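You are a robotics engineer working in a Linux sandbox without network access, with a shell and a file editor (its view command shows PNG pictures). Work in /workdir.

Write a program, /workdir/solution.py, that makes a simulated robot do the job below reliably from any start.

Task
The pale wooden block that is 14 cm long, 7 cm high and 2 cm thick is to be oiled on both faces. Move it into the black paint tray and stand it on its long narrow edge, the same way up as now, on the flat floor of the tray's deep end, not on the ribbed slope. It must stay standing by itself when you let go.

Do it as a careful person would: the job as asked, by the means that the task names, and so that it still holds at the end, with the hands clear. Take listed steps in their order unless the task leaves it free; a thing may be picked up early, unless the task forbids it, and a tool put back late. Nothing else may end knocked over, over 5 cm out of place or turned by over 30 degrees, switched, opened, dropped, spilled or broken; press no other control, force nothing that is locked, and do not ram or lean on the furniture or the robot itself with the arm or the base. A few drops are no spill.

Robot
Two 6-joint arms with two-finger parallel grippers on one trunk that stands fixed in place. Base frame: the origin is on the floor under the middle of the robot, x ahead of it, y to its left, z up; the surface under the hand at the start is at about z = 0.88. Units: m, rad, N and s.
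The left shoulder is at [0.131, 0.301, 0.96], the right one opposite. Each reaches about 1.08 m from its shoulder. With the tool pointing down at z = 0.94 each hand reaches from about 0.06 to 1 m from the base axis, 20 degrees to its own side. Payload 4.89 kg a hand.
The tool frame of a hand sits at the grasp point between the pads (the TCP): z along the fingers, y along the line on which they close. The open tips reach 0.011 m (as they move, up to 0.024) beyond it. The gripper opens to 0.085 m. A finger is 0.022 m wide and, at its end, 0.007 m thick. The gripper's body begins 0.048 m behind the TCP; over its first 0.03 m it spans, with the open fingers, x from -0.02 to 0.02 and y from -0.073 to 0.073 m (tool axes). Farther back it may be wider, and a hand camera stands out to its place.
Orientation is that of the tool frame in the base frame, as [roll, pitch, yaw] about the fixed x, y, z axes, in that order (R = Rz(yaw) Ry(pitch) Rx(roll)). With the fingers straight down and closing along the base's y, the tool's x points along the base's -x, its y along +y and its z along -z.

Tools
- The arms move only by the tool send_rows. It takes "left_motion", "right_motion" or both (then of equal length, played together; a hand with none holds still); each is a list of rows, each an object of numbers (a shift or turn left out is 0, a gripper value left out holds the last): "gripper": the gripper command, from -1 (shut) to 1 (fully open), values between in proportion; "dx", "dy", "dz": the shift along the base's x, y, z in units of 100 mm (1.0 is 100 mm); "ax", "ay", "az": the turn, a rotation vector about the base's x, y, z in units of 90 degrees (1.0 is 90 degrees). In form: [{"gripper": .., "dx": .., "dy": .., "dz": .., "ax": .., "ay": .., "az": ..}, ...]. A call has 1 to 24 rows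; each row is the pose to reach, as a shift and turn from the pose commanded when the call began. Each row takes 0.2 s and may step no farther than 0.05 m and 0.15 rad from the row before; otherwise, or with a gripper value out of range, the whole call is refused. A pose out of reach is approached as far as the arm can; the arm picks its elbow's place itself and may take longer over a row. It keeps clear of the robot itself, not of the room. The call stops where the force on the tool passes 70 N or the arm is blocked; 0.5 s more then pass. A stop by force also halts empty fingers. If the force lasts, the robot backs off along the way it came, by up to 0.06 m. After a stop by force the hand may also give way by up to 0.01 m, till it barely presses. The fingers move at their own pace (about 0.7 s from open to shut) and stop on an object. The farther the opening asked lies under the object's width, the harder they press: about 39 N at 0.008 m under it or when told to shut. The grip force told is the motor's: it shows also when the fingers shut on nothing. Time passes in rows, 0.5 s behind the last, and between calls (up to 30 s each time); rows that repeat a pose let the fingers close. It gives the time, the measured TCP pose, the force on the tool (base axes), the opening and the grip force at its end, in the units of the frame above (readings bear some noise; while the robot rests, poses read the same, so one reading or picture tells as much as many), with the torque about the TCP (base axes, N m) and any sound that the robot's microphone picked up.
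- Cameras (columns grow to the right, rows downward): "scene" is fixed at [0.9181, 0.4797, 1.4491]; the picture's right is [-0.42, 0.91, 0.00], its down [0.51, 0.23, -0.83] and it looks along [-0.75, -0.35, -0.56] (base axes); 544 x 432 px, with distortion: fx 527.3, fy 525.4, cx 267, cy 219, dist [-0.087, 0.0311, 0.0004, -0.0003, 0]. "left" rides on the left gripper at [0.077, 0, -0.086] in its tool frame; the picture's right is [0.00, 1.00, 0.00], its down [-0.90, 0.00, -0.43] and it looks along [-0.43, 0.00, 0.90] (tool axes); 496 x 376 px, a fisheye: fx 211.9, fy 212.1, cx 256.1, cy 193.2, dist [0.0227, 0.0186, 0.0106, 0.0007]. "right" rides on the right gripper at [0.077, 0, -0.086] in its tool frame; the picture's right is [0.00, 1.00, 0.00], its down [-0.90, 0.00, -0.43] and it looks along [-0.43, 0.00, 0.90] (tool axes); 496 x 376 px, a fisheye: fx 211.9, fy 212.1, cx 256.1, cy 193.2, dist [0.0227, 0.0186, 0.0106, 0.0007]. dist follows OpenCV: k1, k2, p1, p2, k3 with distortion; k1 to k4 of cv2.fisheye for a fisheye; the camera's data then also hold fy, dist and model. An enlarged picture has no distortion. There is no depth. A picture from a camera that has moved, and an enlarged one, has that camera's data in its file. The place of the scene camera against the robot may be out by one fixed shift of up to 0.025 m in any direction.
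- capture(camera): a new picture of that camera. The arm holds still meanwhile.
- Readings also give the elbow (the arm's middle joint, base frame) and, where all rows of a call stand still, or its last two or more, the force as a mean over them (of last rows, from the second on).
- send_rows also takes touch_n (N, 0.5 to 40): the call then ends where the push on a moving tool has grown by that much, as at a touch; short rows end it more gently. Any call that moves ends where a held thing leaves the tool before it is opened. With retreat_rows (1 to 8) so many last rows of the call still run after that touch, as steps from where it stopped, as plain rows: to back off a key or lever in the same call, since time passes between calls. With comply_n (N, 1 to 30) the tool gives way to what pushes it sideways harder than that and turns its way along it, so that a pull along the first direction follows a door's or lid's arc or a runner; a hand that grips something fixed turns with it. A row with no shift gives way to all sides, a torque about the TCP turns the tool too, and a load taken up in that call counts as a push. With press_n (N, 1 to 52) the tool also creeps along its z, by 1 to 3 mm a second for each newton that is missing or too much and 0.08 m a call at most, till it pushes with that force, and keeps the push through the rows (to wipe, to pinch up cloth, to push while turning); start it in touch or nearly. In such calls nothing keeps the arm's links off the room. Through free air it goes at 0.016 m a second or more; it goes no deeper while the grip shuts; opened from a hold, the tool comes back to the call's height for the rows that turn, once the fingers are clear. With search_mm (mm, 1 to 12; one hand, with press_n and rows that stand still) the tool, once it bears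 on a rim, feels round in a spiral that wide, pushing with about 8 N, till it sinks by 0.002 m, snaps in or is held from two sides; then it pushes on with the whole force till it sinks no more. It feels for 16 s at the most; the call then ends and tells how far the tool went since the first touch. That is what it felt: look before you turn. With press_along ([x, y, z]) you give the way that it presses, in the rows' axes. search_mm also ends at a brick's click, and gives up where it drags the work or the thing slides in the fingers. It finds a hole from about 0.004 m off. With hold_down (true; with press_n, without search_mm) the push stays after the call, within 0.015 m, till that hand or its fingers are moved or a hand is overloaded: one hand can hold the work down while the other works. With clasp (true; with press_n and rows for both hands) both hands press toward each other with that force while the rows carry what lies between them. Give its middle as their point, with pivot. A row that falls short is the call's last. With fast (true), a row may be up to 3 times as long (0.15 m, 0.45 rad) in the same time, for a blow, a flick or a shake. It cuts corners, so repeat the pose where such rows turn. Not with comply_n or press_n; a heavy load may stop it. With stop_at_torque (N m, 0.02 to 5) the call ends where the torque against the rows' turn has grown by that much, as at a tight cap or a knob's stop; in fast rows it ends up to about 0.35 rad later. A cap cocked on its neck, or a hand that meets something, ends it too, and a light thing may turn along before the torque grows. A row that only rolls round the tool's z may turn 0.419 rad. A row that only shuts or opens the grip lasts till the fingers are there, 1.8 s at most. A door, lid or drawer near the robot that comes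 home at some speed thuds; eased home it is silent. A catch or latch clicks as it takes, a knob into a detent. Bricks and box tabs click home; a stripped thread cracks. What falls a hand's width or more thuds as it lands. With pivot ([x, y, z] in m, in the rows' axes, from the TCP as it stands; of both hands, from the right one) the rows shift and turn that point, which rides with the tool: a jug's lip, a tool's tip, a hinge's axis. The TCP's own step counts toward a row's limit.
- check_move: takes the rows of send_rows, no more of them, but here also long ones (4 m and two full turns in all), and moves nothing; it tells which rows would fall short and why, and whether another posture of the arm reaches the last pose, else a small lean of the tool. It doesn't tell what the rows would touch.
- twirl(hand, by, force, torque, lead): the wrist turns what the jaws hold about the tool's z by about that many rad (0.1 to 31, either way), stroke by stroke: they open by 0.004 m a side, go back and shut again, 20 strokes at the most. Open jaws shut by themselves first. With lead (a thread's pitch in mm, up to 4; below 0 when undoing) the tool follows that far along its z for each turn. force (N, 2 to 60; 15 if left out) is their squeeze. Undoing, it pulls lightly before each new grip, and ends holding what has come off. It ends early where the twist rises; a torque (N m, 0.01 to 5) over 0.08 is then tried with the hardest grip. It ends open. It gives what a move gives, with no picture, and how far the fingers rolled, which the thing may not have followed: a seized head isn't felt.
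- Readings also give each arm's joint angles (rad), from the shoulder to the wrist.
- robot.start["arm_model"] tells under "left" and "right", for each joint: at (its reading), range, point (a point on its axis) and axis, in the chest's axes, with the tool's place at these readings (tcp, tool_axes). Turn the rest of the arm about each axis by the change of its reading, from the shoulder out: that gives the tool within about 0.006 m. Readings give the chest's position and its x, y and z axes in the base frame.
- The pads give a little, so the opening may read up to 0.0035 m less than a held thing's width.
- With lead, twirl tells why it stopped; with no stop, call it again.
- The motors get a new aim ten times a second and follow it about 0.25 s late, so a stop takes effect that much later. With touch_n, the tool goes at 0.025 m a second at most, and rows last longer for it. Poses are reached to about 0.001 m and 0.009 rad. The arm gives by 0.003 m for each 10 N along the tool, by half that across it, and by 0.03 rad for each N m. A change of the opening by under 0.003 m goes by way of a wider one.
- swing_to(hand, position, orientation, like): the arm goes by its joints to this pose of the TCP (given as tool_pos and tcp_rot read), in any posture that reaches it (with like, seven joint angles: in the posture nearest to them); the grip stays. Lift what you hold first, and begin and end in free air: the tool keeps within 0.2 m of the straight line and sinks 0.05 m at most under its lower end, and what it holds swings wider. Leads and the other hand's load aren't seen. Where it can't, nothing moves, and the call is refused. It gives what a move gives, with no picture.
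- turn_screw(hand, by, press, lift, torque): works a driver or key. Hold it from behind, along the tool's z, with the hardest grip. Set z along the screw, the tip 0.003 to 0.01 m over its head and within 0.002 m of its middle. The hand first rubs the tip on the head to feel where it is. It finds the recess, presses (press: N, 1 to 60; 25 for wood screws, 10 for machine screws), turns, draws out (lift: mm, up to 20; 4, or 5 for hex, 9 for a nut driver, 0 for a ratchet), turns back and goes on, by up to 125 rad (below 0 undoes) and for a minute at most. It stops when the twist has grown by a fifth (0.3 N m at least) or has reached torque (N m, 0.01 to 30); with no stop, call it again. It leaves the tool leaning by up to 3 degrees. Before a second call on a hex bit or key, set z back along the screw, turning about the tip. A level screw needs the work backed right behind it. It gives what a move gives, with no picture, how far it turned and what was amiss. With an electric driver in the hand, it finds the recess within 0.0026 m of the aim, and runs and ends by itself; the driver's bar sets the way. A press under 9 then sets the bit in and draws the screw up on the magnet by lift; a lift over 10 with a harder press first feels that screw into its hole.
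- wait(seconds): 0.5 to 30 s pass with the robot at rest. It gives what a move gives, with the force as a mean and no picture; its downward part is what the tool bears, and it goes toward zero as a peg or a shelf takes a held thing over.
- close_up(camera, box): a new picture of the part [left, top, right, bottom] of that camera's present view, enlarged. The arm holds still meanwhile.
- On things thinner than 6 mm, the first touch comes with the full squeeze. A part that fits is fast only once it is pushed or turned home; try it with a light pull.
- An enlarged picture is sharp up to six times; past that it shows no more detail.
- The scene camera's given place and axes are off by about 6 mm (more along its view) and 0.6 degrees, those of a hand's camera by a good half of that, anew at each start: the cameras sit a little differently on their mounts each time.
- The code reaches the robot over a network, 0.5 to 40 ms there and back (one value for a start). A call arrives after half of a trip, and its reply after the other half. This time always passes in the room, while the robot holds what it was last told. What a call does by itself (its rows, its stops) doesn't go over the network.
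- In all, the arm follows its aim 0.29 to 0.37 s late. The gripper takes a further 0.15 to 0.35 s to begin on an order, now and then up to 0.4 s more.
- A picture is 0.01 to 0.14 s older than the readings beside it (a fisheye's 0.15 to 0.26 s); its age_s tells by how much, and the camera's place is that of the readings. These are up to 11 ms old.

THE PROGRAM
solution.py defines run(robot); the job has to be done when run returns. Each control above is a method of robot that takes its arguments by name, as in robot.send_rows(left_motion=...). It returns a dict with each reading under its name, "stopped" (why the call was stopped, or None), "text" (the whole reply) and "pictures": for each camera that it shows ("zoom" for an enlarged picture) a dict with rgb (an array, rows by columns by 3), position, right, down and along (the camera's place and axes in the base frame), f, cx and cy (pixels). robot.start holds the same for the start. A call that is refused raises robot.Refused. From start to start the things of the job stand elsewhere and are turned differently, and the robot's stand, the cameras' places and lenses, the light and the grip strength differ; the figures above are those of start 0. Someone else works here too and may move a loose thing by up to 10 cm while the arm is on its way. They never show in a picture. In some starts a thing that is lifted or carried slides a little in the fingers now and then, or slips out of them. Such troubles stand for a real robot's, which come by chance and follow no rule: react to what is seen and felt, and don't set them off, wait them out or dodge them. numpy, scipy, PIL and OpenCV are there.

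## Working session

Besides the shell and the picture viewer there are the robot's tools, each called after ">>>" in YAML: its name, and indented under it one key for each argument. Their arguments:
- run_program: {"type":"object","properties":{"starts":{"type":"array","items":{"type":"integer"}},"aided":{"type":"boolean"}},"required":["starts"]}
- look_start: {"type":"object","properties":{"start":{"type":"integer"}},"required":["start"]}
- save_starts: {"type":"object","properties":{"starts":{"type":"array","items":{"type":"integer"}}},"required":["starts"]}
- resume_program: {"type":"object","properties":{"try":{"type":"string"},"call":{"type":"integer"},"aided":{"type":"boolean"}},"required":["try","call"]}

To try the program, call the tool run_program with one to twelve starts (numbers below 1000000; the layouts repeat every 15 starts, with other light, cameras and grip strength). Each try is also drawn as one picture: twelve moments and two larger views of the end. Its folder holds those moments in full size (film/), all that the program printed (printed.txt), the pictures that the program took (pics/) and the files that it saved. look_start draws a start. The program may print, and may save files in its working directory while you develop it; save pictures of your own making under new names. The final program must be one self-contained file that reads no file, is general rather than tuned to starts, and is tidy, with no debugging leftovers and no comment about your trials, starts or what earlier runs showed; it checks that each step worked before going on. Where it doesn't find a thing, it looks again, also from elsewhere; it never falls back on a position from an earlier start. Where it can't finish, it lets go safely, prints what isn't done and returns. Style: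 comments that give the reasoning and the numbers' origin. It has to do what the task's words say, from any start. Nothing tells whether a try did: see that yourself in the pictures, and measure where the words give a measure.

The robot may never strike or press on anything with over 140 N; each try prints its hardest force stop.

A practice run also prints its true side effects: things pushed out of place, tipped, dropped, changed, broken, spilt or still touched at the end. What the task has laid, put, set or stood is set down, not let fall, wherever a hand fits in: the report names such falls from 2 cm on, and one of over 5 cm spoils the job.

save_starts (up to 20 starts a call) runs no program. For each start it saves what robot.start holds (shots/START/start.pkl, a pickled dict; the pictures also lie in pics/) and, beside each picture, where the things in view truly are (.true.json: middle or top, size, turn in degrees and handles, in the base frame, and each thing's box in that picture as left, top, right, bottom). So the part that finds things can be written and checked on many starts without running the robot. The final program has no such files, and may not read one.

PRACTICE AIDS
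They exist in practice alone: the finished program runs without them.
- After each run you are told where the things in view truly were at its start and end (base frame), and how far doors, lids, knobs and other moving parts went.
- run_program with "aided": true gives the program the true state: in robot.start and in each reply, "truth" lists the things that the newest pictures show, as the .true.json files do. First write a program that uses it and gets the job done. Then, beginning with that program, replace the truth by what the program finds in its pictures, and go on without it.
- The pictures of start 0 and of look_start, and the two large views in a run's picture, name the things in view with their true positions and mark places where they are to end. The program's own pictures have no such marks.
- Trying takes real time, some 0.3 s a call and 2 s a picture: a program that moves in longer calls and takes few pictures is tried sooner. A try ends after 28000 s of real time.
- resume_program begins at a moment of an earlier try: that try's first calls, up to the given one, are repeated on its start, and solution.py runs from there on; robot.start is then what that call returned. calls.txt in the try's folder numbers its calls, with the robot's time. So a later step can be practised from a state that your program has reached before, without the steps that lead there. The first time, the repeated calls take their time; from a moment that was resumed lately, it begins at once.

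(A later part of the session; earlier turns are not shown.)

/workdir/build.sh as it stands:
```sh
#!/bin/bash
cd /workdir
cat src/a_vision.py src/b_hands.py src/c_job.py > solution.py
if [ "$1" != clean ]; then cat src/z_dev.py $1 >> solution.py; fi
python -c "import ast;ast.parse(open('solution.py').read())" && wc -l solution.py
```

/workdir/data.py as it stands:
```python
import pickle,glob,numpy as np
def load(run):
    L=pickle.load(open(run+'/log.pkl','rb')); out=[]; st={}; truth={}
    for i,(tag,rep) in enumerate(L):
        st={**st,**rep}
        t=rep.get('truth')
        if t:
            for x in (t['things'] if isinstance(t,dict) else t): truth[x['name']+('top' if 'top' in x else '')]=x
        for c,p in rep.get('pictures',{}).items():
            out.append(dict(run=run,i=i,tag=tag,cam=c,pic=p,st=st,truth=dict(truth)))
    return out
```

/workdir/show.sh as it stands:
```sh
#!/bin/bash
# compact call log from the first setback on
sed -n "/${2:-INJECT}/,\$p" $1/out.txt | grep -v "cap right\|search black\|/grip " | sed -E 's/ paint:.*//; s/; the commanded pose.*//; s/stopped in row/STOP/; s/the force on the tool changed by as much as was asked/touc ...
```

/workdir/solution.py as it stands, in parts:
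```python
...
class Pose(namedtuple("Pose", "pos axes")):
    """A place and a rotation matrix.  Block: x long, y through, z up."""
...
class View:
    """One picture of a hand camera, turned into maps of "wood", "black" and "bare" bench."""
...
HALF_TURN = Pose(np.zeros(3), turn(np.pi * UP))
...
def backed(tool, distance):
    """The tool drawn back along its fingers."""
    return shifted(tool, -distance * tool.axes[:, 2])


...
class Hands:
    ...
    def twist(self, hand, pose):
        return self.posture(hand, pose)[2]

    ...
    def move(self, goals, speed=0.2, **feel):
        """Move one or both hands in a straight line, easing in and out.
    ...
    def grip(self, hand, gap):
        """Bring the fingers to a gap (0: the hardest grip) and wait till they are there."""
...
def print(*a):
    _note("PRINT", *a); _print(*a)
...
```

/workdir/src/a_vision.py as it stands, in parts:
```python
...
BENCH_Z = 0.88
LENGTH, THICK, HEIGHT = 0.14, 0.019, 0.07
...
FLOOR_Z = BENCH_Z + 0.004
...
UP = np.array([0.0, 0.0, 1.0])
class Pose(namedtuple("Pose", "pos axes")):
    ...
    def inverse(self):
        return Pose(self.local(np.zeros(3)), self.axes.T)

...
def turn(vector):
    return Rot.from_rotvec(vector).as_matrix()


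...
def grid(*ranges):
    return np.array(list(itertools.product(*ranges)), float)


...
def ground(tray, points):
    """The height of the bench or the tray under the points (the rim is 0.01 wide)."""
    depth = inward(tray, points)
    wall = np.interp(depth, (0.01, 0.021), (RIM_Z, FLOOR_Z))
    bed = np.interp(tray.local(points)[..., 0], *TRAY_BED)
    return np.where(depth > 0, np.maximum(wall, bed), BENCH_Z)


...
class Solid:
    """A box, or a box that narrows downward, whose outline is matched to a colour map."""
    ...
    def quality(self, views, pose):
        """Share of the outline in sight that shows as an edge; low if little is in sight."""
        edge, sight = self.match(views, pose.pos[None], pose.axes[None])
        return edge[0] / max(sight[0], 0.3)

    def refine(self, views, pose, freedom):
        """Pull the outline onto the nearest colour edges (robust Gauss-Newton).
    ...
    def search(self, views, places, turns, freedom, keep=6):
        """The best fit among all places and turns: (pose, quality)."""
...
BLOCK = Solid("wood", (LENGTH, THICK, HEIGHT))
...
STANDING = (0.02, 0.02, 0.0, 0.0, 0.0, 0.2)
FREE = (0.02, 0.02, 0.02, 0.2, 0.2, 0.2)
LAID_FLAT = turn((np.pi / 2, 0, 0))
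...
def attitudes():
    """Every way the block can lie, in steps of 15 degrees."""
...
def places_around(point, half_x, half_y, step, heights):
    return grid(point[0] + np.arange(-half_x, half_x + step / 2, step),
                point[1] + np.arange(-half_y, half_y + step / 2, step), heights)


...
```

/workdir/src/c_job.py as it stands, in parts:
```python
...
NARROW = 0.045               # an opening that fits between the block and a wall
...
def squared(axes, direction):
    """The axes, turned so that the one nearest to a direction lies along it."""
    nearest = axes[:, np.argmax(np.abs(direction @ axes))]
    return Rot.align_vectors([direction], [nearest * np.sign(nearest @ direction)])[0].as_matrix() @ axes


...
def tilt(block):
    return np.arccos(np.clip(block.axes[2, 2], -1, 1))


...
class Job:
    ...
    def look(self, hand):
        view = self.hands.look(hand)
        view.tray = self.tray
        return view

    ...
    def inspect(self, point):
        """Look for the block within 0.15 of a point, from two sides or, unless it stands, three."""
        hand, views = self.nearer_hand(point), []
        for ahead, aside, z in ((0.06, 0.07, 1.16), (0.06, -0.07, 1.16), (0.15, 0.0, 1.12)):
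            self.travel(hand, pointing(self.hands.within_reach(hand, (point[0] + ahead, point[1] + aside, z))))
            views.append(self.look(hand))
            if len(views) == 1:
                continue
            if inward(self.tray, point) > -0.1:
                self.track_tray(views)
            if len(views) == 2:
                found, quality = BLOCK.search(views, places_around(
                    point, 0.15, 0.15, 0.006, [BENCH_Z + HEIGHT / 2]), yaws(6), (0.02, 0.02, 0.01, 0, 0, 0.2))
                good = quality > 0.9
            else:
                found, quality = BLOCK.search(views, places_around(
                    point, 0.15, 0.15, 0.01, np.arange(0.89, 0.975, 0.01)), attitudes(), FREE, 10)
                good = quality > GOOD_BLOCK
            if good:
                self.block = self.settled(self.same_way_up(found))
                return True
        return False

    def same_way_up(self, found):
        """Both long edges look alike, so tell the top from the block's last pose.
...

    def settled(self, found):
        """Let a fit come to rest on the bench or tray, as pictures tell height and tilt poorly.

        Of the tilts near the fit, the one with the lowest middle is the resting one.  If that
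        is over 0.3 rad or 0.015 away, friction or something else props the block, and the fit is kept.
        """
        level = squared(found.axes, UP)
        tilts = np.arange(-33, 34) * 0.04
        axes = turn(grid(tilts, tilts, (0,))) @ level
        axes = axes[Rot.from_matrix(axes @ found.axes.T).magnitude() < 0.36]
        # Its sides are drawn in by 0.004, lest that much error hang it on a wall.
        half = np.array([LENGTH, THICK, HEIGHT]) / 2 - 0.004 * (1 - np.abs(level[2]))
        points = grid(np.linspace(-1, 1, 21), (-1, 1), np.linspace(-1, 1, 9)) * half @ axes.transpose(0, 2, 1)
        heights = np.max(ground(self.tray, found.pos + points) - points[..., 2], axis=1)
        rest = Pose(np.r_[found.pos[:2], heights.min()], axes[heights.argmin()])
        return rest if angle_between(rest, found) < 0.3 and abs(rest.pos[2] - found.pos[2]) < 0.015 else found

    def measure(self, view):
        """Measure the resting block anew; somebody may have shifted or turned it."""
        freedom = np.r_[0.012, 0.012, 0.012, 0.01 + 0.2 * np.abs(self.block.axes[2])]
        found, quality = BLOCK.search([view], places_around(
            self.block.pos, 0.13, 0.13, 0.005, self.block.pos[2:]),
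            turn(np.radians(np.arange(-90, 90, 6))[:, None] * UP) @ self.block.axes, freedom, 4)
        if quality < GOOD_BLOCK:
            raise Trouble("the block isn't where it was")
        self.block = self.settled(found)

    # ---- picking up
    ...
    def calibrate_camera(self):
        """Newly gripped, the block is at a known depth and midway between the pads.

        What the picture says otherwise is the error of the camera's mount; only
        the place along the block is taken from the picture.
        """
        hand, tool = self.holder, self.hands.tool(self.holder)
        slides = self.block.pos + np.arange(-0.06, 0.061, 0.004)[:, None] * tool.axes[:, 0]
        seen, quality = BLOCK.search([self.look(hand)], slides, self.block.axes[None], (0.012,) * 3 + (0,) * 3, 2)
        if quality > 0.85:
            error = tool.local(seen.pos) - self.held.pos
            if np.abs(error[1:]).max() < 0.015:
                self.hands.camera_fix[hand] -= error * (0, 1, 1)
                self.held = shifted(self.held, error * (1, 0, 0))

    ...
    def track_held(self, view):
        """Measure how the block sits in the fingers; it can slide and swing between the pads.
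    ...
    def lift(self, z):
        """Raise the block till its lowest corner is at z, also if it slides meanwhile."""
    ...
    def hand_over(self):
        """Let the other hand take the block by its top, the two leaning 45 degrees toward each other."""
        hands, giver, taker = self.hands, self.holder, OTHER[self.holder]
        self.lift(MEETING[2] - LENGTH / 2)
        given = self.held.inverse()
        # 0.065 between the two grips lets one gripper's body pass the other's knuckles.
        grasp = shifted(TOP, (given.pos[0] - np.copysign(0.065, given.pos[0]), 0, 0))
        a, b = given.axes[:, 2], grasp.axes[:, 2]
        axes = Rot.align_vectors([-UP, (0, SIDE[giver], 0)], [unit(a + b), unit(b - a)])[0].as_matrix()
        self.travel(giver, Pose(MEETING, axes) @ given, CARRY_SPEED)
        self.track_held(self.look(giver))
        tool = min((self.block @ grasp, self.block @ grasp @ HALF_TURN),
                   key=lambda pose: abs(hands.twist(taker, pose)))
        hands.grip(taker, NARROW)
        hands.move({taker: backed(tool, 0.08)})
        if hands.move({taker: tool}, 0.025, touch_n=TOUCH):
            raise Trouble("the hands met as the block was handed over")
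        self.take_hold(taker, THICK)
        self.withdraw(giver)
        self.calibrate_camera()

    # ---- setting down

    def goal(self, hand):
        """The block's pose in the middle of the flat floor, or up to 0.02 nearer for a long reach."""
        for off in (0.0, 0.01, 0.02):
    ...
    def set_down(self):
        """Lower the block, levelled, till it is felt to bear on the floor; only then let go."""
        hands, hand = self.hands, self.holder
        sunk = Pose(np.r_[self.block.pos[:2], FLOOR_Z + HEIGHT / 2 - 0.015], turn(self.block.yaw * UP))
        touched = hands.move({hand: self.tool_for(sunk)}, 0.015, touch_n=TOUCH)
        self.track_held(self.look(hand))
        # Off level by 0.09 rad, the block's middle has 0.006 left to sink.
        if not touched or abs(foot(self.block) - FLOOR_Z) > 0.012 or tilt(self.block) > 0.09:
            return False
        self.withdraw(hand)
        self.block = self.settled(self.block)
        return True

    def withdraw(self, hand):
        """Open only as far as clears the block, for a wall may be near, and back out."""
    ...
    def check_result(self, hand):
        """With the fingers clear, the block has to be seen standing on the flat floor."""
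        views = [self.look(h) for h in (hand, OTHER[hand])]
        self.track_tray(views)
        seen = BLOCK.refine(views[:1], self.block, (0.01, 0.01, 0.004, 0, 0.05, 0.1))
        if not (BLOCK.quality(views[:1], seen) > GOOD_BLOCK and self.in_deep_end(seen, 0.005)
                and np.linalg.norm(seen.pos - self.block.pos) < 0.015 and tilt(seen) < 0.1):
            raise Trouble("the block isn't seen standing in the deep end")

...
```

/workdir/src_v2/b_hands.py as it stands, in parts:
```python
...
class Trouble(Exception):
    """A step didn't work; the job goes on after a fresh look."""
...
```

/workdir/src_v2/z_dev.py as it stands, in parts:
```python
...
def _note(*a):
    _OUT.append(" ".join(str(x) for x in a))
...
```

```bash
cd /workdir && ./show.sh runs/014_start170 "slipped" | head -60
```

```text
PRINT Setback: the block slipped out of the fingers.
27 37.7 clear_hands/withdraw l[0.429, 0.095, 1.133] F[0.5, 0.4, 0.7] g0.020
29 41.6 inspect/travel l[0.471, 0.217, 1.159] F[-0.3, 0.3, 0.3] g0.085 
30   cap left maple:[0.423, 0.186, 0.889],2.0,t90
31 43.8 inspect/travel l[0.472, 0.076, 1.159] F[0.8, -0.8, 0.6] g0.085 
32   cap left maple:[0.423, 0.186, 0.889],2.0,t90
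      search wood [0.426, 0.160, 0.880] yaw 1.6 up [0.0, 0.0, 1.0] q 0.55 0.2s
33 46.4 inspect/travel l[0.560, 0.149, 1.120] F[0.0, 1.1, 1.2] g0.085 
34   cap left maple:[0.423, 0.186, 0.889],2.0,t90
      search wood [0.425, 0.182, 0.885] yaw 2.3 up [0.04, -1.0, 0.03] q 1.0 15.8s
      grasp right [-0.04, -0.01, 0.0] gap 0.085 w 0.07 room 0.009 block [0.425, 0.182, 0.889] yaw 2.3 up [-0.04, 1.0, 0.0] local [0.297, 0.181, -0.023]
35 67.8 pick/close_in/travel l[0.6, 0.6, 1.199] F[0.0, -0.7, -0.3] g0.085 
      search wood [0.420, 0.188, 0.890] yaw 2.0 up [-0.03, 1.0, 0.0] q 1.0 0.1s
37 69.6 pick/close_in/travel l[0.600, 0.606, 1.199] F[-0.3, -0.4, -0.7] g0.085 
      search wood [0.421, 0.188, 0.889] yaw 2.2 up [-0.04, 1.0, 0.0] q 1.0 0.1s
40 72.2 pick 
41 77.3 pick STOP 23 (right hand): touch
42 78.9 pick 
      search wood [0.422, 0.191, 0.890] yaw 2.2 up [-0.04, 1.0, 0.0] q 1.0 0.0s
45 84.1 hand_over/lift r[0.381, 0.186, 1.027] F[-0.5, 0.4, -1.1] g0.07
      held [-0.041, 0.0, 0.006] up [0.0, 1.0, -0.0] block [0.422, 0.188, 1.02] yaw 2.2 up [-0.04, 1.0, 0.0]
47 88.2 hand_over/travel l[0.600, 0.415, 1.199] F[0.3, -0.2, -0.1] g0.085 r[0.478, -0.004, 1.084] F[-0.5, 0.7, -0.4] g0.07
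      held [-0.044, -0.0, 0.007] up [0.0, 1.0, 0.0] block [0.522, 0.000, 1.079] yaw -17.9 up [0.01, 0.71, 0.71]
50 93.5 hand_over l[0.543, 0.054, 1.148] F[0.1, 0.2, -0.7] g0.045
51 96.2 hand_over l[0.545, 0.030, 1.123] F[-0.6, 1.5, -0.1] g0.045 STOP 11 (left hand): touch
PRINT Setback: the hands met as the block was handed over.
53 100.0 clear_hands/withdraw l[0.545, 0.115, 1.208] F[-0.3, 0.4, 0.1] g0.065
55 106.9 park l[0.476, 0.460, 1.202] F[0.5, -0.1, -0.9] g0.085 r[0.450, 0.100, 1.083] F[0.9, 0.3, -2.0] g0.07
56 109.6 park l[0.449, 0.589, 1.200] F[-0.6, 0.0, -0.5] g0.085 r[0.44, 0.139, 1.082] F[-0.7, 0.7, -1.4] g0.07
57 115.2 park r[0.440, 0.140, 0.971] F[0.2, 0.5, -1.1] g0.07
58 119.2 park r[0.440, 0.140, 0.897] F[-0.4, 0.5, 1.8] g0.07 STOP 18 (right hand): touch
60 123.3 park/withdraw 
62 129.1 inspect/travel l[0.545, 0.209, 1.159] F[0.6, -0.2, 0.7] g0.085 
63   cap left maple:[0.483, 0.14, 0.889],0.0,t90
64 131.4 inspect/travel l[0.543, 0.071, 1.160] F[-0.1, -0.8, -0.1] g0.085 
65   cap left maple:[0.483, 0.14, 0.889],0.0,t90
      search wood [0.574, 0.306, 0.907] yaw 89.4 up [0.0, 0.0, 1.0] q 0.48 0.5s
66 134.3 inspect/travel l[0.634, 0.140, 1.119] F[0.4, 0.9, 0.3] g0.085 
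67   cap left maple:[0.483, 0.14, 0.889],0.0,t90
      search wood [0.485, 0.136, 0.896] yaw -0.4 up [-0.0, -0.95, 0.31] q 0.87 114.5s
      grasp right [-0.04, -0.01, 0.0] gap 0.085 w 0.07 room -0.000 block [0.485, 0.136, 0.896] yaw -0.4 up [0.0, 0.95, -0.31] local [0.248, 0.123, -0.016]
68 169.5 pick/close_in/travel l[0.599, 0.605, 1.200] F[0.0, 0.4, -0.3] g0.085 
      search wood [0.479, 0.139, 0.889] yaw -1.1 up [0.01, 0.95, -0.3] q 0.88 0.3s
70 171.6 pick/close_in/travel l[0.599, 0.588, 1.200] F[-0.4, 0.6, 0.1] g0.085 
      search wood [0.481, 0.139, 0.886] yaw -1.0 up [0.01, 0.96, -0.29] q 0.88 0.4s
      grasp right [-0.04, -0.01, 0.0] gap 0.085 w 0.07 room 0.009 block [0.481, 0.139, 0.889] yaw -0.7 up [0.01, 1.0, 0.0] local [0.25, 0.128, -0.023]
72 174.0 pick/close_in/travel l[0.600, 0.559, 1.2] F[0.2, -0.5, -0.2] g0.085 
      search wood [0.479, 0.139, 0.894] yaw -0.3 up [0.01, 1.0, 0.0] q 0.88 0.3s
74 176.0 pick/close_in/travel l[0.600, 0.559, 1.200] F[0.4, -0.2, 0.3] g0.085 
      search wood [0.479, 0.139, 0.891] yaw -0.2 up [0.0, 1.0, 0.0] q 0.87 0.4s
77 178.9 pick 
78 184.0 pick STOP 23 (right hand): touch
79 185.5 pick 
      search wood [0.481, 0.138, 0.890] yaw 0.2 up [-0.0, 1.0, 0.0] q 1.0 0.0s
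82 190.7 hand_over/lift r[0.440, 0.138, 1.026] F[0.3, -0.3, -0.9] g0.070
      held [-0.041, 0.0, 0.006] up [0.0, 1.0, 0.0] block [0.481, 0.138, 1.020] yaw 0.2 up [-0.0, 1.0, 0.0]
84 194.1 hand_over/travel l[0.599, 0.415, 1.199] F[-0.7, 1.1, -0.9] g0.085 r[0.478, -0.004, 1.084] F[-0.7, 0.8, -1.6] g0.070
      held [-0.041, 0.0, 0.006] up [0.0, 1.0, 0.0] block [0.520, 0.000, 1.079] yaw -1.1 up [0.0, 0.71, 0.7]
87 199.5 hand_over l[0.543, 0.060, 1.140] F[0.3, 0.0, -0.8] g0.045
88 204.1 hand_over l[0.544, 0.005, 1.085] F[0.6, -0.2, 0.2] g0.045
```

```bash
cd /workdir && ./show.sh runs/014_start172 "slipped" | head -40
```

```text
PRINT Setback: the block slipped out of the fingers.
27 35.5 clear_hands/withdraw l[0.373, 0.250, 1.132] F[-0.2, 0.6, -0.7] g0.02
29 39.6 inspect/travel l[0.431, 0.320, 1.159] F[0.4, -1.2, 0.3] g0.084 
30   cap left maple:[0.348, 0.22, 0.889],-30.0,t90
31 41.7 inspect/travel l[0.432, 0.180, 1.159] F[0.7, -0.1, -0.4] g0.084 
32   cap left maple:[0.348, 0.22, 0.889],-30.0,t90
      search wood [0.335, 0.196, 0.861] yaw 150.4 up [0.0, 0.0, 1.0] q 0.55 0.2s
33 43.9 inspect/travel l[0.523, 0.250, 1.120] F[-0.2, 0.0, 0.3] g0.084 
34   cap left maple:[0.348, 0.22, 0.889],-30.0,t90
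      search wood [0.349, 0.219, 0.891] yaw 149.8 up [0.47, 0.82, -0.34] q 0.95 12.6s
      grasp left [0.04, -0.011, 0.0] gap 0.085 w 0.07 room -0.006 block [0.349, 0.219, 0.891] yaw 149.8 up [-0.47, -0.82, 0.34] local [-0.036, 0.407, -0.021]
35 59.4 pick/close_in/travel l[0.344, 0.286, 1.045] F[-0.8, -0.8, 0.1] g0.084 
36   cap left maple:[0.348, 0.22, 0.889],-30.0,t90
      search wood [0.348, 0.217, 0.885] yaw 150.3 up [-0.48, -0.82, 0.31] q 0.97 0.1s
37 61.2 pick/close_in/travel l[0.325, 0.267, 0.980] F[0.1, -0.4, -0.3] g0.084 
38   cap left maple:[0.348, 0.22, 0.889],-30.0,t90
      search wood [0.349, 0.217, 0.884] yaw 150.2 up [-0.49, -0.83, 0.28] q 0.79 0.1s
      grasp left [0.04, -0.011, 0.0] gap 0.085 w 0.07 room 0.009 block [0.349, 0.217, 0.889] yaw 149.8 up [-0.5, -0.86, -0.0] local [-0.037, 0.405, -0.023]
39 63.2 pick/close_in/travel l[0.315, 0.237, 1.055] F[0.5, -0.2, -0.3] g0.084 
40   cap left maple:[0.348, 0.22, 0.889],-30.0,t90
      search wood [0.348, 0.219, 0.889] yaw 150.0 up [-0.5, -0.87, 0.0] q 0.89 0.2s
41 65.1 pick/close_in/travel l[0.312, 0.238, 0.985] F[-0.5, -0.5, -0.1] g0.084 
42   cap left maple:[0.348, 0.22, 0.889],-30.0,t90
      search wood [0.349, 0.218, 0.89] yaw 150.1 up [-0.5, -0.87, 0.0] q 0.96 0.2s
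44 67.6 pick l[0.314, 0.238, 0.985] F[-0.5, 0.4, 1.0] g0.084
45 72.7 pick l[0.314, 0.238, 0.891] F[0.7, 0.3, 0.7] g0.085 STOP 23 (left hand): touch
46 74.2 pick l[0.313, 0.238, 0.896] F[-0.3, 0.0, -0.5] g0.084
PRINT Setback: the fingers didn't close on the block.
49 80.6 clear_hands/withdraw l[0.313, 0.238, 1.016] F[-0.3, -0.6, -0.4] g0.020
51 84.3 inspect/travel l[0.409, 0.289, 1.158] F[-0.1, 0.0, 0.7] g0.085 
52   cap left maple:[0.382, 0.181, 0.889],-30.0,t90
53 86.4 inspect/travel l[0.409, 0.148, 1.161] F[0.3, -0.8, 0.0] g0.085 
54   cap left maple:[0.382, 0.181, 0.889],-30.0,t90
      search wood [0.394, 0.199, 0.875] yaw 150.0 up [0.0, 0.0, 1.0] q 0.58 0.2s
55 88.6 inspect/travel l[0.498, 0.218, 1.119] F[0.3, -0.2, 0.4] g0.085 
56   cap left maple:[0.382, 0.181, 0.889],-30.0,t90
      search wood [0.383, 0.179, 0.889] yaw 149.6 up [0.5, 0.85, 0.14] q 1.0 11.2s
      grasp left [0.04, -0.011, 0.0] gap 0.085 w 0.07 room 0.009 block [0.383, 0.179, 0.889] yaw 149.6 up [-0.51, -0.86, 0.0] local [-0.026, 0.356, -0.023]
57 102.1 pick/close_in/travel l[0.349, 0.200, 1.055] F[-0.8, 0.5, -0.2] g0.085 
58   cap left maple:[0.382, 0.181, 0.889],-30.0,t90
```

```bash
cd /workdir && sed -n '/^42 /,/^51 /p' runs/014_start172/out.txt | cut -c1-230; echo; sed -n '/^45 /,/^52 /p' runs/014_start170/out.txt | cut -c1-230; ls runs/014_start170/pics | grep png | tr '\n' ' '
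```

```text
42   cap left maple:[0.348, 0.22, 0.889],-30.0,t90 paint:[0.582, -0.115, 0.912],30.0,t0
      search wood [0.349, 0.2185, 0.89] yaw 150.1 up [-0.5, -0.87, 0.0] q 0.96 0.2s
43 66.1 pick/grip l[0.3127, 0.2387, 0.9852] F[-0.1, 0.1, 0.3] g0.0848
44 67.6 pick/move l[0.3149, 0.2385, 0.9851] F[-0.5, 0.4, 1.0] g0.0848
45 72.7 pick/move l[0.3141, 0.2386, 0.8911] F[0.7, 0.3, 0.7] g0.0852 stopped in row 23 (left hand): the force on the tool changed by as much as was asked; the commanded pose now l
46 74.2 pick/move l[0.3138, 0.2385, 0.8967] F[-0.3, 0.0, -0.5] g0.0848
47 76.4 pick/take_hold/grip l[0.3138, 0.2369, 0.9039] F[-5.9, -3.7, 19.6] g0.0
PRINT Setback: the fingers didn't close on the block.
48 78.1 clear_hands/withdraw/grip l[0.3139, 0.237, 0.9043] F[-0.1, 0.0, 1.7] g0.0202
49 80.6 clear_hands/withdraw/move l[0.3139, 0.2383, 1.0168] F[-0.3, -0.6, -0.4] g0.0202
50 82.0 clear_hands/withdraw/grip l[0.3138, 0.2383, 1.0168] F[-0.4, -0.9, 0.2] g0.0851
51 84.3 find_block/inspect/travel/move l[0.4091, 0.2892, 1.1589] F[-0.1, 0.0, 0.7] g0.0851 r[0.5809, -0.5376, 1.1994] F[-1.0, 0.3, -0.3] g0.0853

45 84.1 hand_over/lift/move r[0.3817, 0.1869, 1.027] F[-0.5, 0.4, -1.1] g0.07
46   cap right maple:[0.424, 0.188, 1.02],2.0,t90 paint:[0.616, -0.105, 0.912],92.0,t0
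      held [-0.041, 0.0, 0.0067] up [0.0, 1.0, -0.0] block [0.4226, 0.1885, 1.02] yaw 2.2 up [-0.04, 1.0, 0.0]
47 88.2 hand_over/travel/move l[0.6009, 0.4156, 1.1999] F[0.3, -0.2, -0.1] g0.0855 r[0.4786, -0.0048, 1.0847] F[-0.5, 0.7, -0.4] g0.07
48   cap right maple:[0.521, 0.0, 1.08],-1.0,t45 paint:[0.616, -0.105, 0.912],92.0,t0
      held [-0.044, -0.0, 0.0074] up [0.0, 1.0, 0.0] block [0.5226, 0.0001, 1.0794] yaw -17.9 up [0.01, 0.71, 0.71]
49 90.2 hand_over/grip l[0.6009, 0.4156, 1.1999] F[0.4, 0.0, -0.3] g0.0452
50 93.5 hand_over/move l[0.5433, 0.0542, 1.148] F[0.1, 0.2, -0.7] g0.0452
51 96.2 hand_over/move l[0.5451, 0.0303, 1.1234] F[-0.6, 1.5, -0.1] g0.0453 stopped in row 11 (left hand): the force on the tool changed by as much as was asked; the commanded pose now l
PRINT Setback: the hands met as the block was handed over.
52 97.5 clear_hands/withdraw/grip l[0.545, 0.0305, 1.1247] F[-0.2, 0.6, -0.4] g0.0657
000_left.png 000_right.png 000_scene.png 002_left.png 003_right.png 006_right.png 007_left.png 009_left.png 010_right.png 013_left.png 015_left.png 017_left.png 020_left.png 026_left.png 028_left.png 036_left.png 038_left.png 041_left.png 044_right.png 046_right.png 053_right.png 056_right.png 058_right.png 079_left.png 082_left.png 084_left.png 087_right.png 089_right.png 091_right.png 093_right.png 100_right.png 103_right.png 105_right.png 114_left.png 118_left.png 119_right.png 121_left.png 122_right.png 124_left.png 129_left.png 130_right.png 
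```

View /workdir/runs/014_start172/film.png

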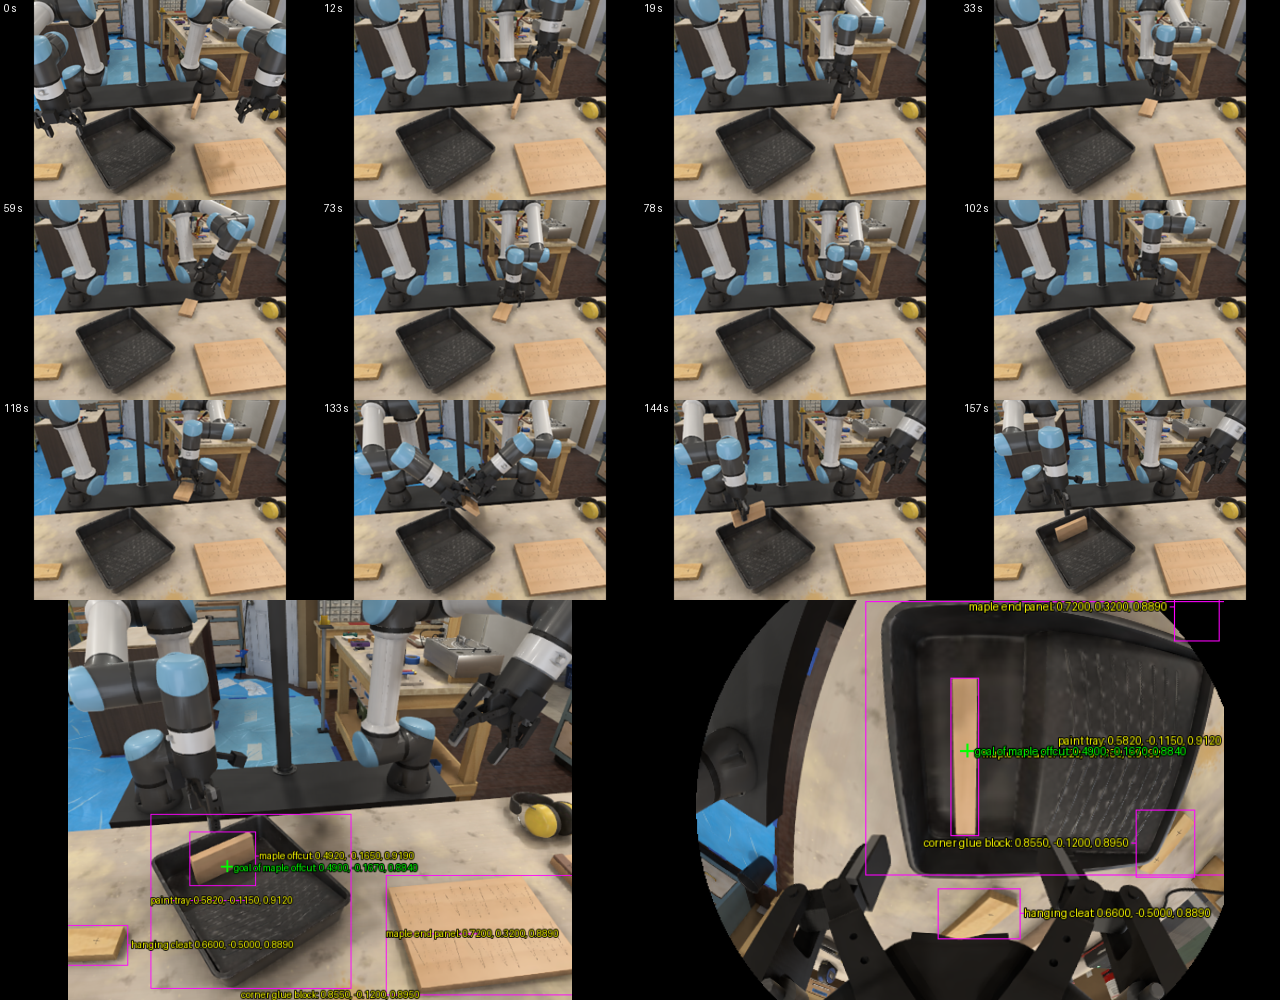

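```bash
cd /workdir && cat > t12.py <<'E'
import sys,time,pickle,glob,numpy as np
from data import load
from PIL import Image
exec(open('solution.py').read().split('# ---- development wrapper')[0])
run='runs/014_start170'
D=[d for d in load(run) if d['tag']!='start']
cast={}; V={}
for d in D:
    st=d['st']; h=d['cam']
    v=View(d['pic'],Pose(np.array(st[h+'_tool_pos']),Rot.from_euler('xyz',st[h+'_tcp_rot']).as_matrix()),st[h+'_finger_gap'],cast.get(h)); cast[h]=v.cast; V[d['i']]=v
ims=[]
for i in (46,48):
    v=V[i]; ims.append(np.vstack([v.picture['rgb'],(np.dstack([v.wood,v.wood,np.maximum(v.wood,0.3*~v.seen)])*255).astype(np.uint8)]))
Image.fromarray(np.hstack(ims)).save('/tmp/v.png')
E
python t12.py
```

```text
(no output)
```

View /tmp/v.png

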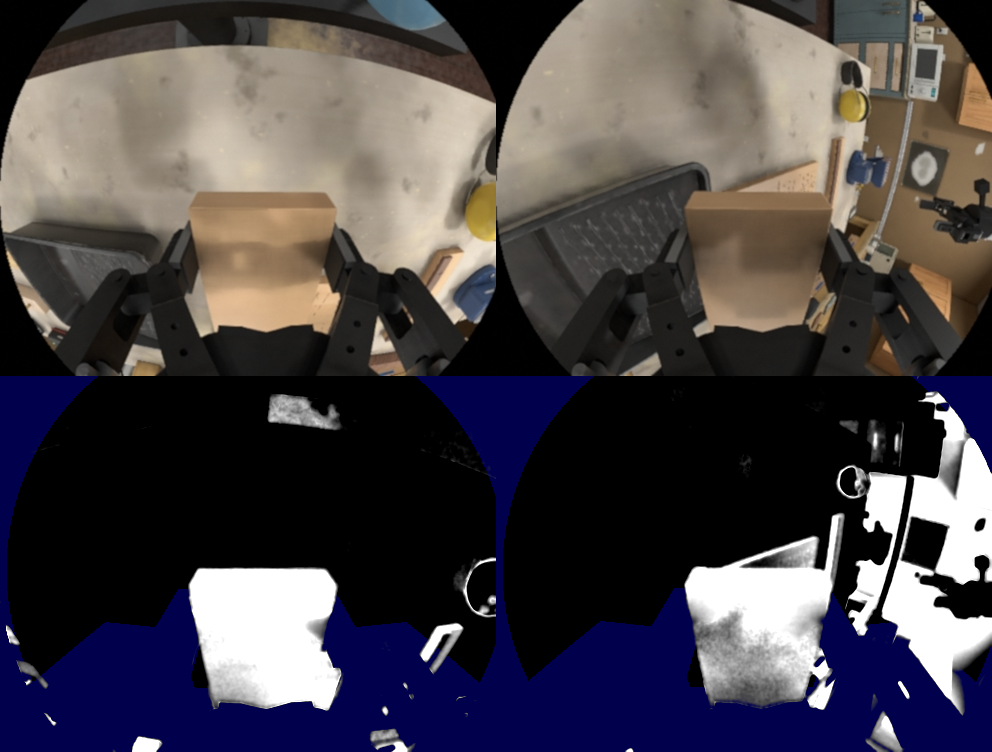

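```bash
cd /workdir && python - <<'E'
p='src/c_job.py'; s=open(p).read()
old=s[s.index('    def settled(self, found):'):s.index('    def measure(')]
new='''    def settled(self, found, views):
        """Let a fit come to rest on the bench or tray, as pictures tell height and tilt poorly.

        Of the tilts within 0.36 rad, the one with the lowest middle is the resting one.  If that
        is over 0.015 off in height or fits the pictures worse, the block is propped up as found.
        """
        level = squared(found.axes, UP)
        tilts = np.arange(-33, 34) * 0.04
        axes = turn(grid(tilts, tilts, (0,))) @ level
        axes = axes[Rot.from_matrix(axes @ found.axes.T).magnitude() < 0.36]
        # Its sides are drawn in by 0.004, lest that much error hang it on a wall.
        half = np.array([LENGTH, THICK, HEIGHT]) / 2 - 0.004 * (1 - np.abs(level[2]))
        points = grid(np.linspace(-1, 1, 21), (-1, 1), np.linspace(-1, 1, 9)) * half @ axes.transpose(0, 2, 1)
        heights = np.max(ground(self.tray, found.pos + points) - points[..., 2], axis=1)
        rest = Pose(np.r_[found.pos[:2], heights.min()], axes[heights.argmin()])
        shown = BLOCK.refine(views, Pose(found.pos, rest.axes), SHIFTING)
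        fits = BLOCK.quality(views, shown) > BLOCK.quality(views, found) - 0.1
        return rest if fits and abs(rest.pos[2] - found.pos[2]) < 0.015 else found

'''
s=s.replace(old,new)
s=s.replace("self.settled(self.same_way_up(found))","self.settled(self.same_way_up(found), views)")
s=s.replace("self.block = self.settled(found)\n","self.block = self.settled(found, [view])\n")
s=s.replace('''        self.withdraw(hand)
        self.block = self.settled(self.block)
        return True
''','''        self.withdraw(hand)
        self.block = Pose(np.r_[self.block.pos[:2], FLOOR_Z + HEIGHT / 2], turn(self.block.yaw * UP))
        return True
''')
s=s.replace("self.block.axes[None], (0.012,) * 3 + (0,) * 3, 2)","self.block.axes[None], SHIFTING, 2)")
s=s.replace("self.block.pos) < 0.015 and tilt(seen)","self.block.pos) < 0.025 and tilt(seen)")
old=s[s.index('        self.track_held(self.look(giver))'):s.index('        if hands.move({taker: tool}, 0.025')]
new='''        hands.grip(taker, NARROW)

        def come_near():
            block = hands.tool(giver) @ self.held
            pose = min((block @ grasp, block @ grasp @ HALF_TURN), key=lambda p: abs(hands.twist(taker, p)))
            hands.move({taker: backed(pose, 0.08)})
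            return pose
        # The giver's camera sees little more than one end, so the taker's does the measuring.
        come_near()
        self.track_held(self.look(taker))
        tool = come_near()
'''
s=s.replace(old,new)
open(p,'w').write(s)
p='src/a_vision.py'; s=open(p).read()
s=s.replace('''FREE = (0.02''','''SHIFTING = (0.012, 0.012, 0.012, 0.0, 0.0, 0.0)
FREE = (0.02''')
open(p,'w').write(s)
E
./build.sh clean
cat > t13.py <<'E'
# offline: settled() on the logged views of tilted blocks
import sys,time,pickle,glob,numpy as np
from data import load
exec(open('solution.py').read().split('# ---- development wrapper')[0])
class R: pass
for run in sys.argv[1:]:
    L=pickle.load(open(run+'/log.pkl','rb')); r=R(); r.start=L[0][1]; job=Job(r)
    D=[d for d in load(run) if d['tag']!='start']
    cast={}; V=[]
    for d in D:
        st=d['st']; h=d['cam']
        v=View(d['pic'],Pose(np.array(st[h+'_tool_pos']),Rot.from_euler('xyz',st[h+'_tcp_rot']).as_matrix()),st[h+'_finger_gap'],cast.get(h)); cast[h]=v.cast; V.append(v)
    tr=D[-1]['truth']['paint tray']; job.tray=Pose(np.array(tr['centre']),turn(np.radians(tr['yaw'])*UP))
    for v in V: v.tray=job.tray
    out=[]
    def show(tag,f,q,B):
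        s=job.settled(f,views); job.block=s
        tl=lambda p:min(round(np.degrees(tilt(p))),180-round(np.degrees(tilt(p))))
        out.append(f"{tag} T{min(B['tilt'],180-B['tilt'])} fit{tl(f)}(q{q:.2f}) ->{tl(s)}{'k' if s is f else ''} dz{1000*(s.pos[2]-B['centre'][2]):.0f}")
    for k,d in enumerate(D):
        B=d['truth']['maple offcut']; c=np.array(B['centre'])
        if k>=2 and all('inspect' in D[j]['tag'] for j in (k-2,k-1,k)) and D[k-2]['i']+4==d['i']:
            views=V[k-2:k+1]
            f,q=BLOCK.search(views,places_around(np.round(c,2),0.02,0.02,0.01,np.arange(0.89,0.975,0.01)),attitudes(),FREE,10)
            if f is not None: show('\n  INS',f,q,B)
        elif 'close_in' in d['tag'] and job.block is not None and np.linalg.norm(job.block.pos-c)<0.02:
            views=[V[k]]
            freedom = np.r_[0.012, 0.012, 0.012, 0.01 + 0.2 * np.abs(job.block.axes[2])]
            f,q=BLOCK.search(views, places_around(job.block.pos, 0.03, 0.03, 0.005, job.block.pos[2:]),turn(np.radians(np.arange(-90, 90, 6))[:, None] * UP) @ job.block.axes, freedom, 4)
            if f is not None: show('m',f,q,B)
    print(run,' | '.join(out),flush=True)
E
python t13.py runs/014_start170 runs/014_start172 runs/013_start157 runs/013_start155 runs/013_start160 runs/013_start161 > /tmp/a.txt & python t13.py runs/013_start163 runs/013_start164 runs/012_* runs/013_start150 > /tmp/b.txt; wait; cat /tmp/a.txt /tmp/b.txt
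```

```text
1031 solution.py
runs/014_start170 
  INS T90 fit88(q1.00) ->90 dz0 | m T90 fit90(q1.00) ->90 dz0 | m T90 fit90(q1.00) ->90 dz0 | 
  INS T90 fit72(q0.86) ->90 dz0 | m T90 fit90(q0.88) ->90 dz0 | m T90 fit90(q0.89) ->90 dz0 | m T90 fit90(q0.88) ->90 dz0 | m T90 fit90(q0.87) ->90 dz0
runs/014_start172 
  INS T90 fit70(q0.95) ->90 dz1 | m T90 fit90(q0.99) ->90 dz1 | m T90 fit90(q0.86) ->90 dz1 | m T90 fit90(q0.89) ->90 dz1 | m T90 fit90(q0.96) ->90 dz1 | 
  INS T90 fit81(q1.00) ->90 dz0 | m T90 fit90(q1.00) ->90 dz0 | m T90 fit90(q1.00) ->90 dz0
runs/013_start157 
  INS T44 fit43(q1.00) ->43k dz-5 | m T44 fit43(q0.97) ->43k dz-0 | m T44 fit45(q1.00) ->45k dz2 | m T44 fit45(q0.97) ->45k dz0 | m T44 fit45(q0.87) ->45k dz1 | m T44 fit45(q1.00) ->36 dz-8 | m T44 fit36(q0.94) ->36k dz3 | 
  INS T44 fit43(q1.00) ->44 dz-2 | m T44 fit44(q1.00) ->44k dz-4 | m T44 fit44(q1.00) ->44k dz-4 | 
  INS T44 fit44(q1.00) ->44k dz-4 | m T44 fit44(q1.00) ->44k dz-6 | m T44 fit44(q1.00) ->44k dz-5
runs/013_start155 
  INS T90 fit75(q1.00) ->90 dz1 | m T90 fit90(q1.00) ->90 dz0 | m T90 fit90(q1.00) ->90 dz1 | 
  INS T90 fit82(q1.00) ->90 dz1 | m T90 fit90(q1.00) ->90 dz0 | m T90 fit90(q1.00) ->90 dz1
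runs/013_start160 
  INS T90 fit73(q1.00) ->90 dz0 | m T90 fit90(q1.00) ->90 dz0 | m T90 fit90(q1.00) ->90 dz0 | 
  INS T90 fit69(q1.00) ->88 dz2 | m T90 fit88(q1.00) ->90 dz0 | m T90 fit90(q1.00) ->90 dz0
runs/013_start161 
  INS T0 fit3(q0.88) ->0 dz0 | m T0 fit0(q0.85) ->0 dz0 | m T0 fit0(q0.84) ->0 dz0
runs/013_start163 
  INS T90 fit88(q0.99) ->90 dz1 | m T90 fit90(q1.00) ->90 dz1 | m T90 fit90(q1.00) ->90 dz0
runs/013_start164 
runs/012_start135 
  INS T90 fit76(q1.00) ->90 dz0 | m T90 fit90(q1.00) ->90 dz0 | m T90 fit90(q1.00) ->90 dz0 | 
  INS T90 fit78(q1.00) ->90 dz0 | m T90 fit90(q1.00) ->90 dz0 | m T90 fit90(q1.00) ->90 dz0
runs/012_start137 
  INS T0 fit6(q0.99) ->6k dz2 | m T0 fit4(q1.00) ->4k dz-2 | m T0 fit3(q1.00) ->3k dz-1
runs/012_start141 
runs/012_start146 
runs/013_start150 
  INS T90 fit85(q1.00) ->90 dz0 | m T90 fit90(q1.00) ->90 dz0 | m T90 fit90(q1.00) ->90 dz0 | 
  INS T90 fit79(q1.00) ->90 dz0 | m T90 fit90(q1.00) ->90 dz0 | m T90 fit90(q1.00) ->90 dz1 | 
  INS T90 fit89(q1.00) ->90 dz0 | m T90 fit90(q1.00) ->90 dz1 | m T90 fit90(q1.00) ->90 dz0
```

```bash
cd /workdir && cat > dev_topple.py <<'E'

# ---- development only: lay the block over once, to practise the handover
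_rng = np.random.default_rng()
_left = [1]
_pl = Job.place
def w(self):
    if _left[0]:
        _left[0] = 0; hands, hand = self.hands, self.holder
        self.lift(BENCH_Z + 0.03)
        way = _rng.choice((-1, 1))
        tipped = Pose(self.block.pos, turn(0.6 * way * self.block.axes[:, 0]) @ self.block.axes)
        hands.move({hand: tipped @ self.held.inverse()})
        _note("INJECT topple", way)
        hands.grip(hand, 0.06)
        hands.move({hand: backed(hands.tool(hand), 0.12)})
        self.holder = None; self.block = tipped
        raise Trouble("laid over on purpose")
    return _pl(self)
Job.place = w
_q = Solid.quality
def w(self, views, pose):
    r = _q(self, views, pose)
    if _tb.extract_stack()[-2].name == "track_held": _note("        tq", round(float(r), 2))
    return r
Solid.quality = w
E
./build.sh dev_topple.py
```

```text
1122 solution.py
```

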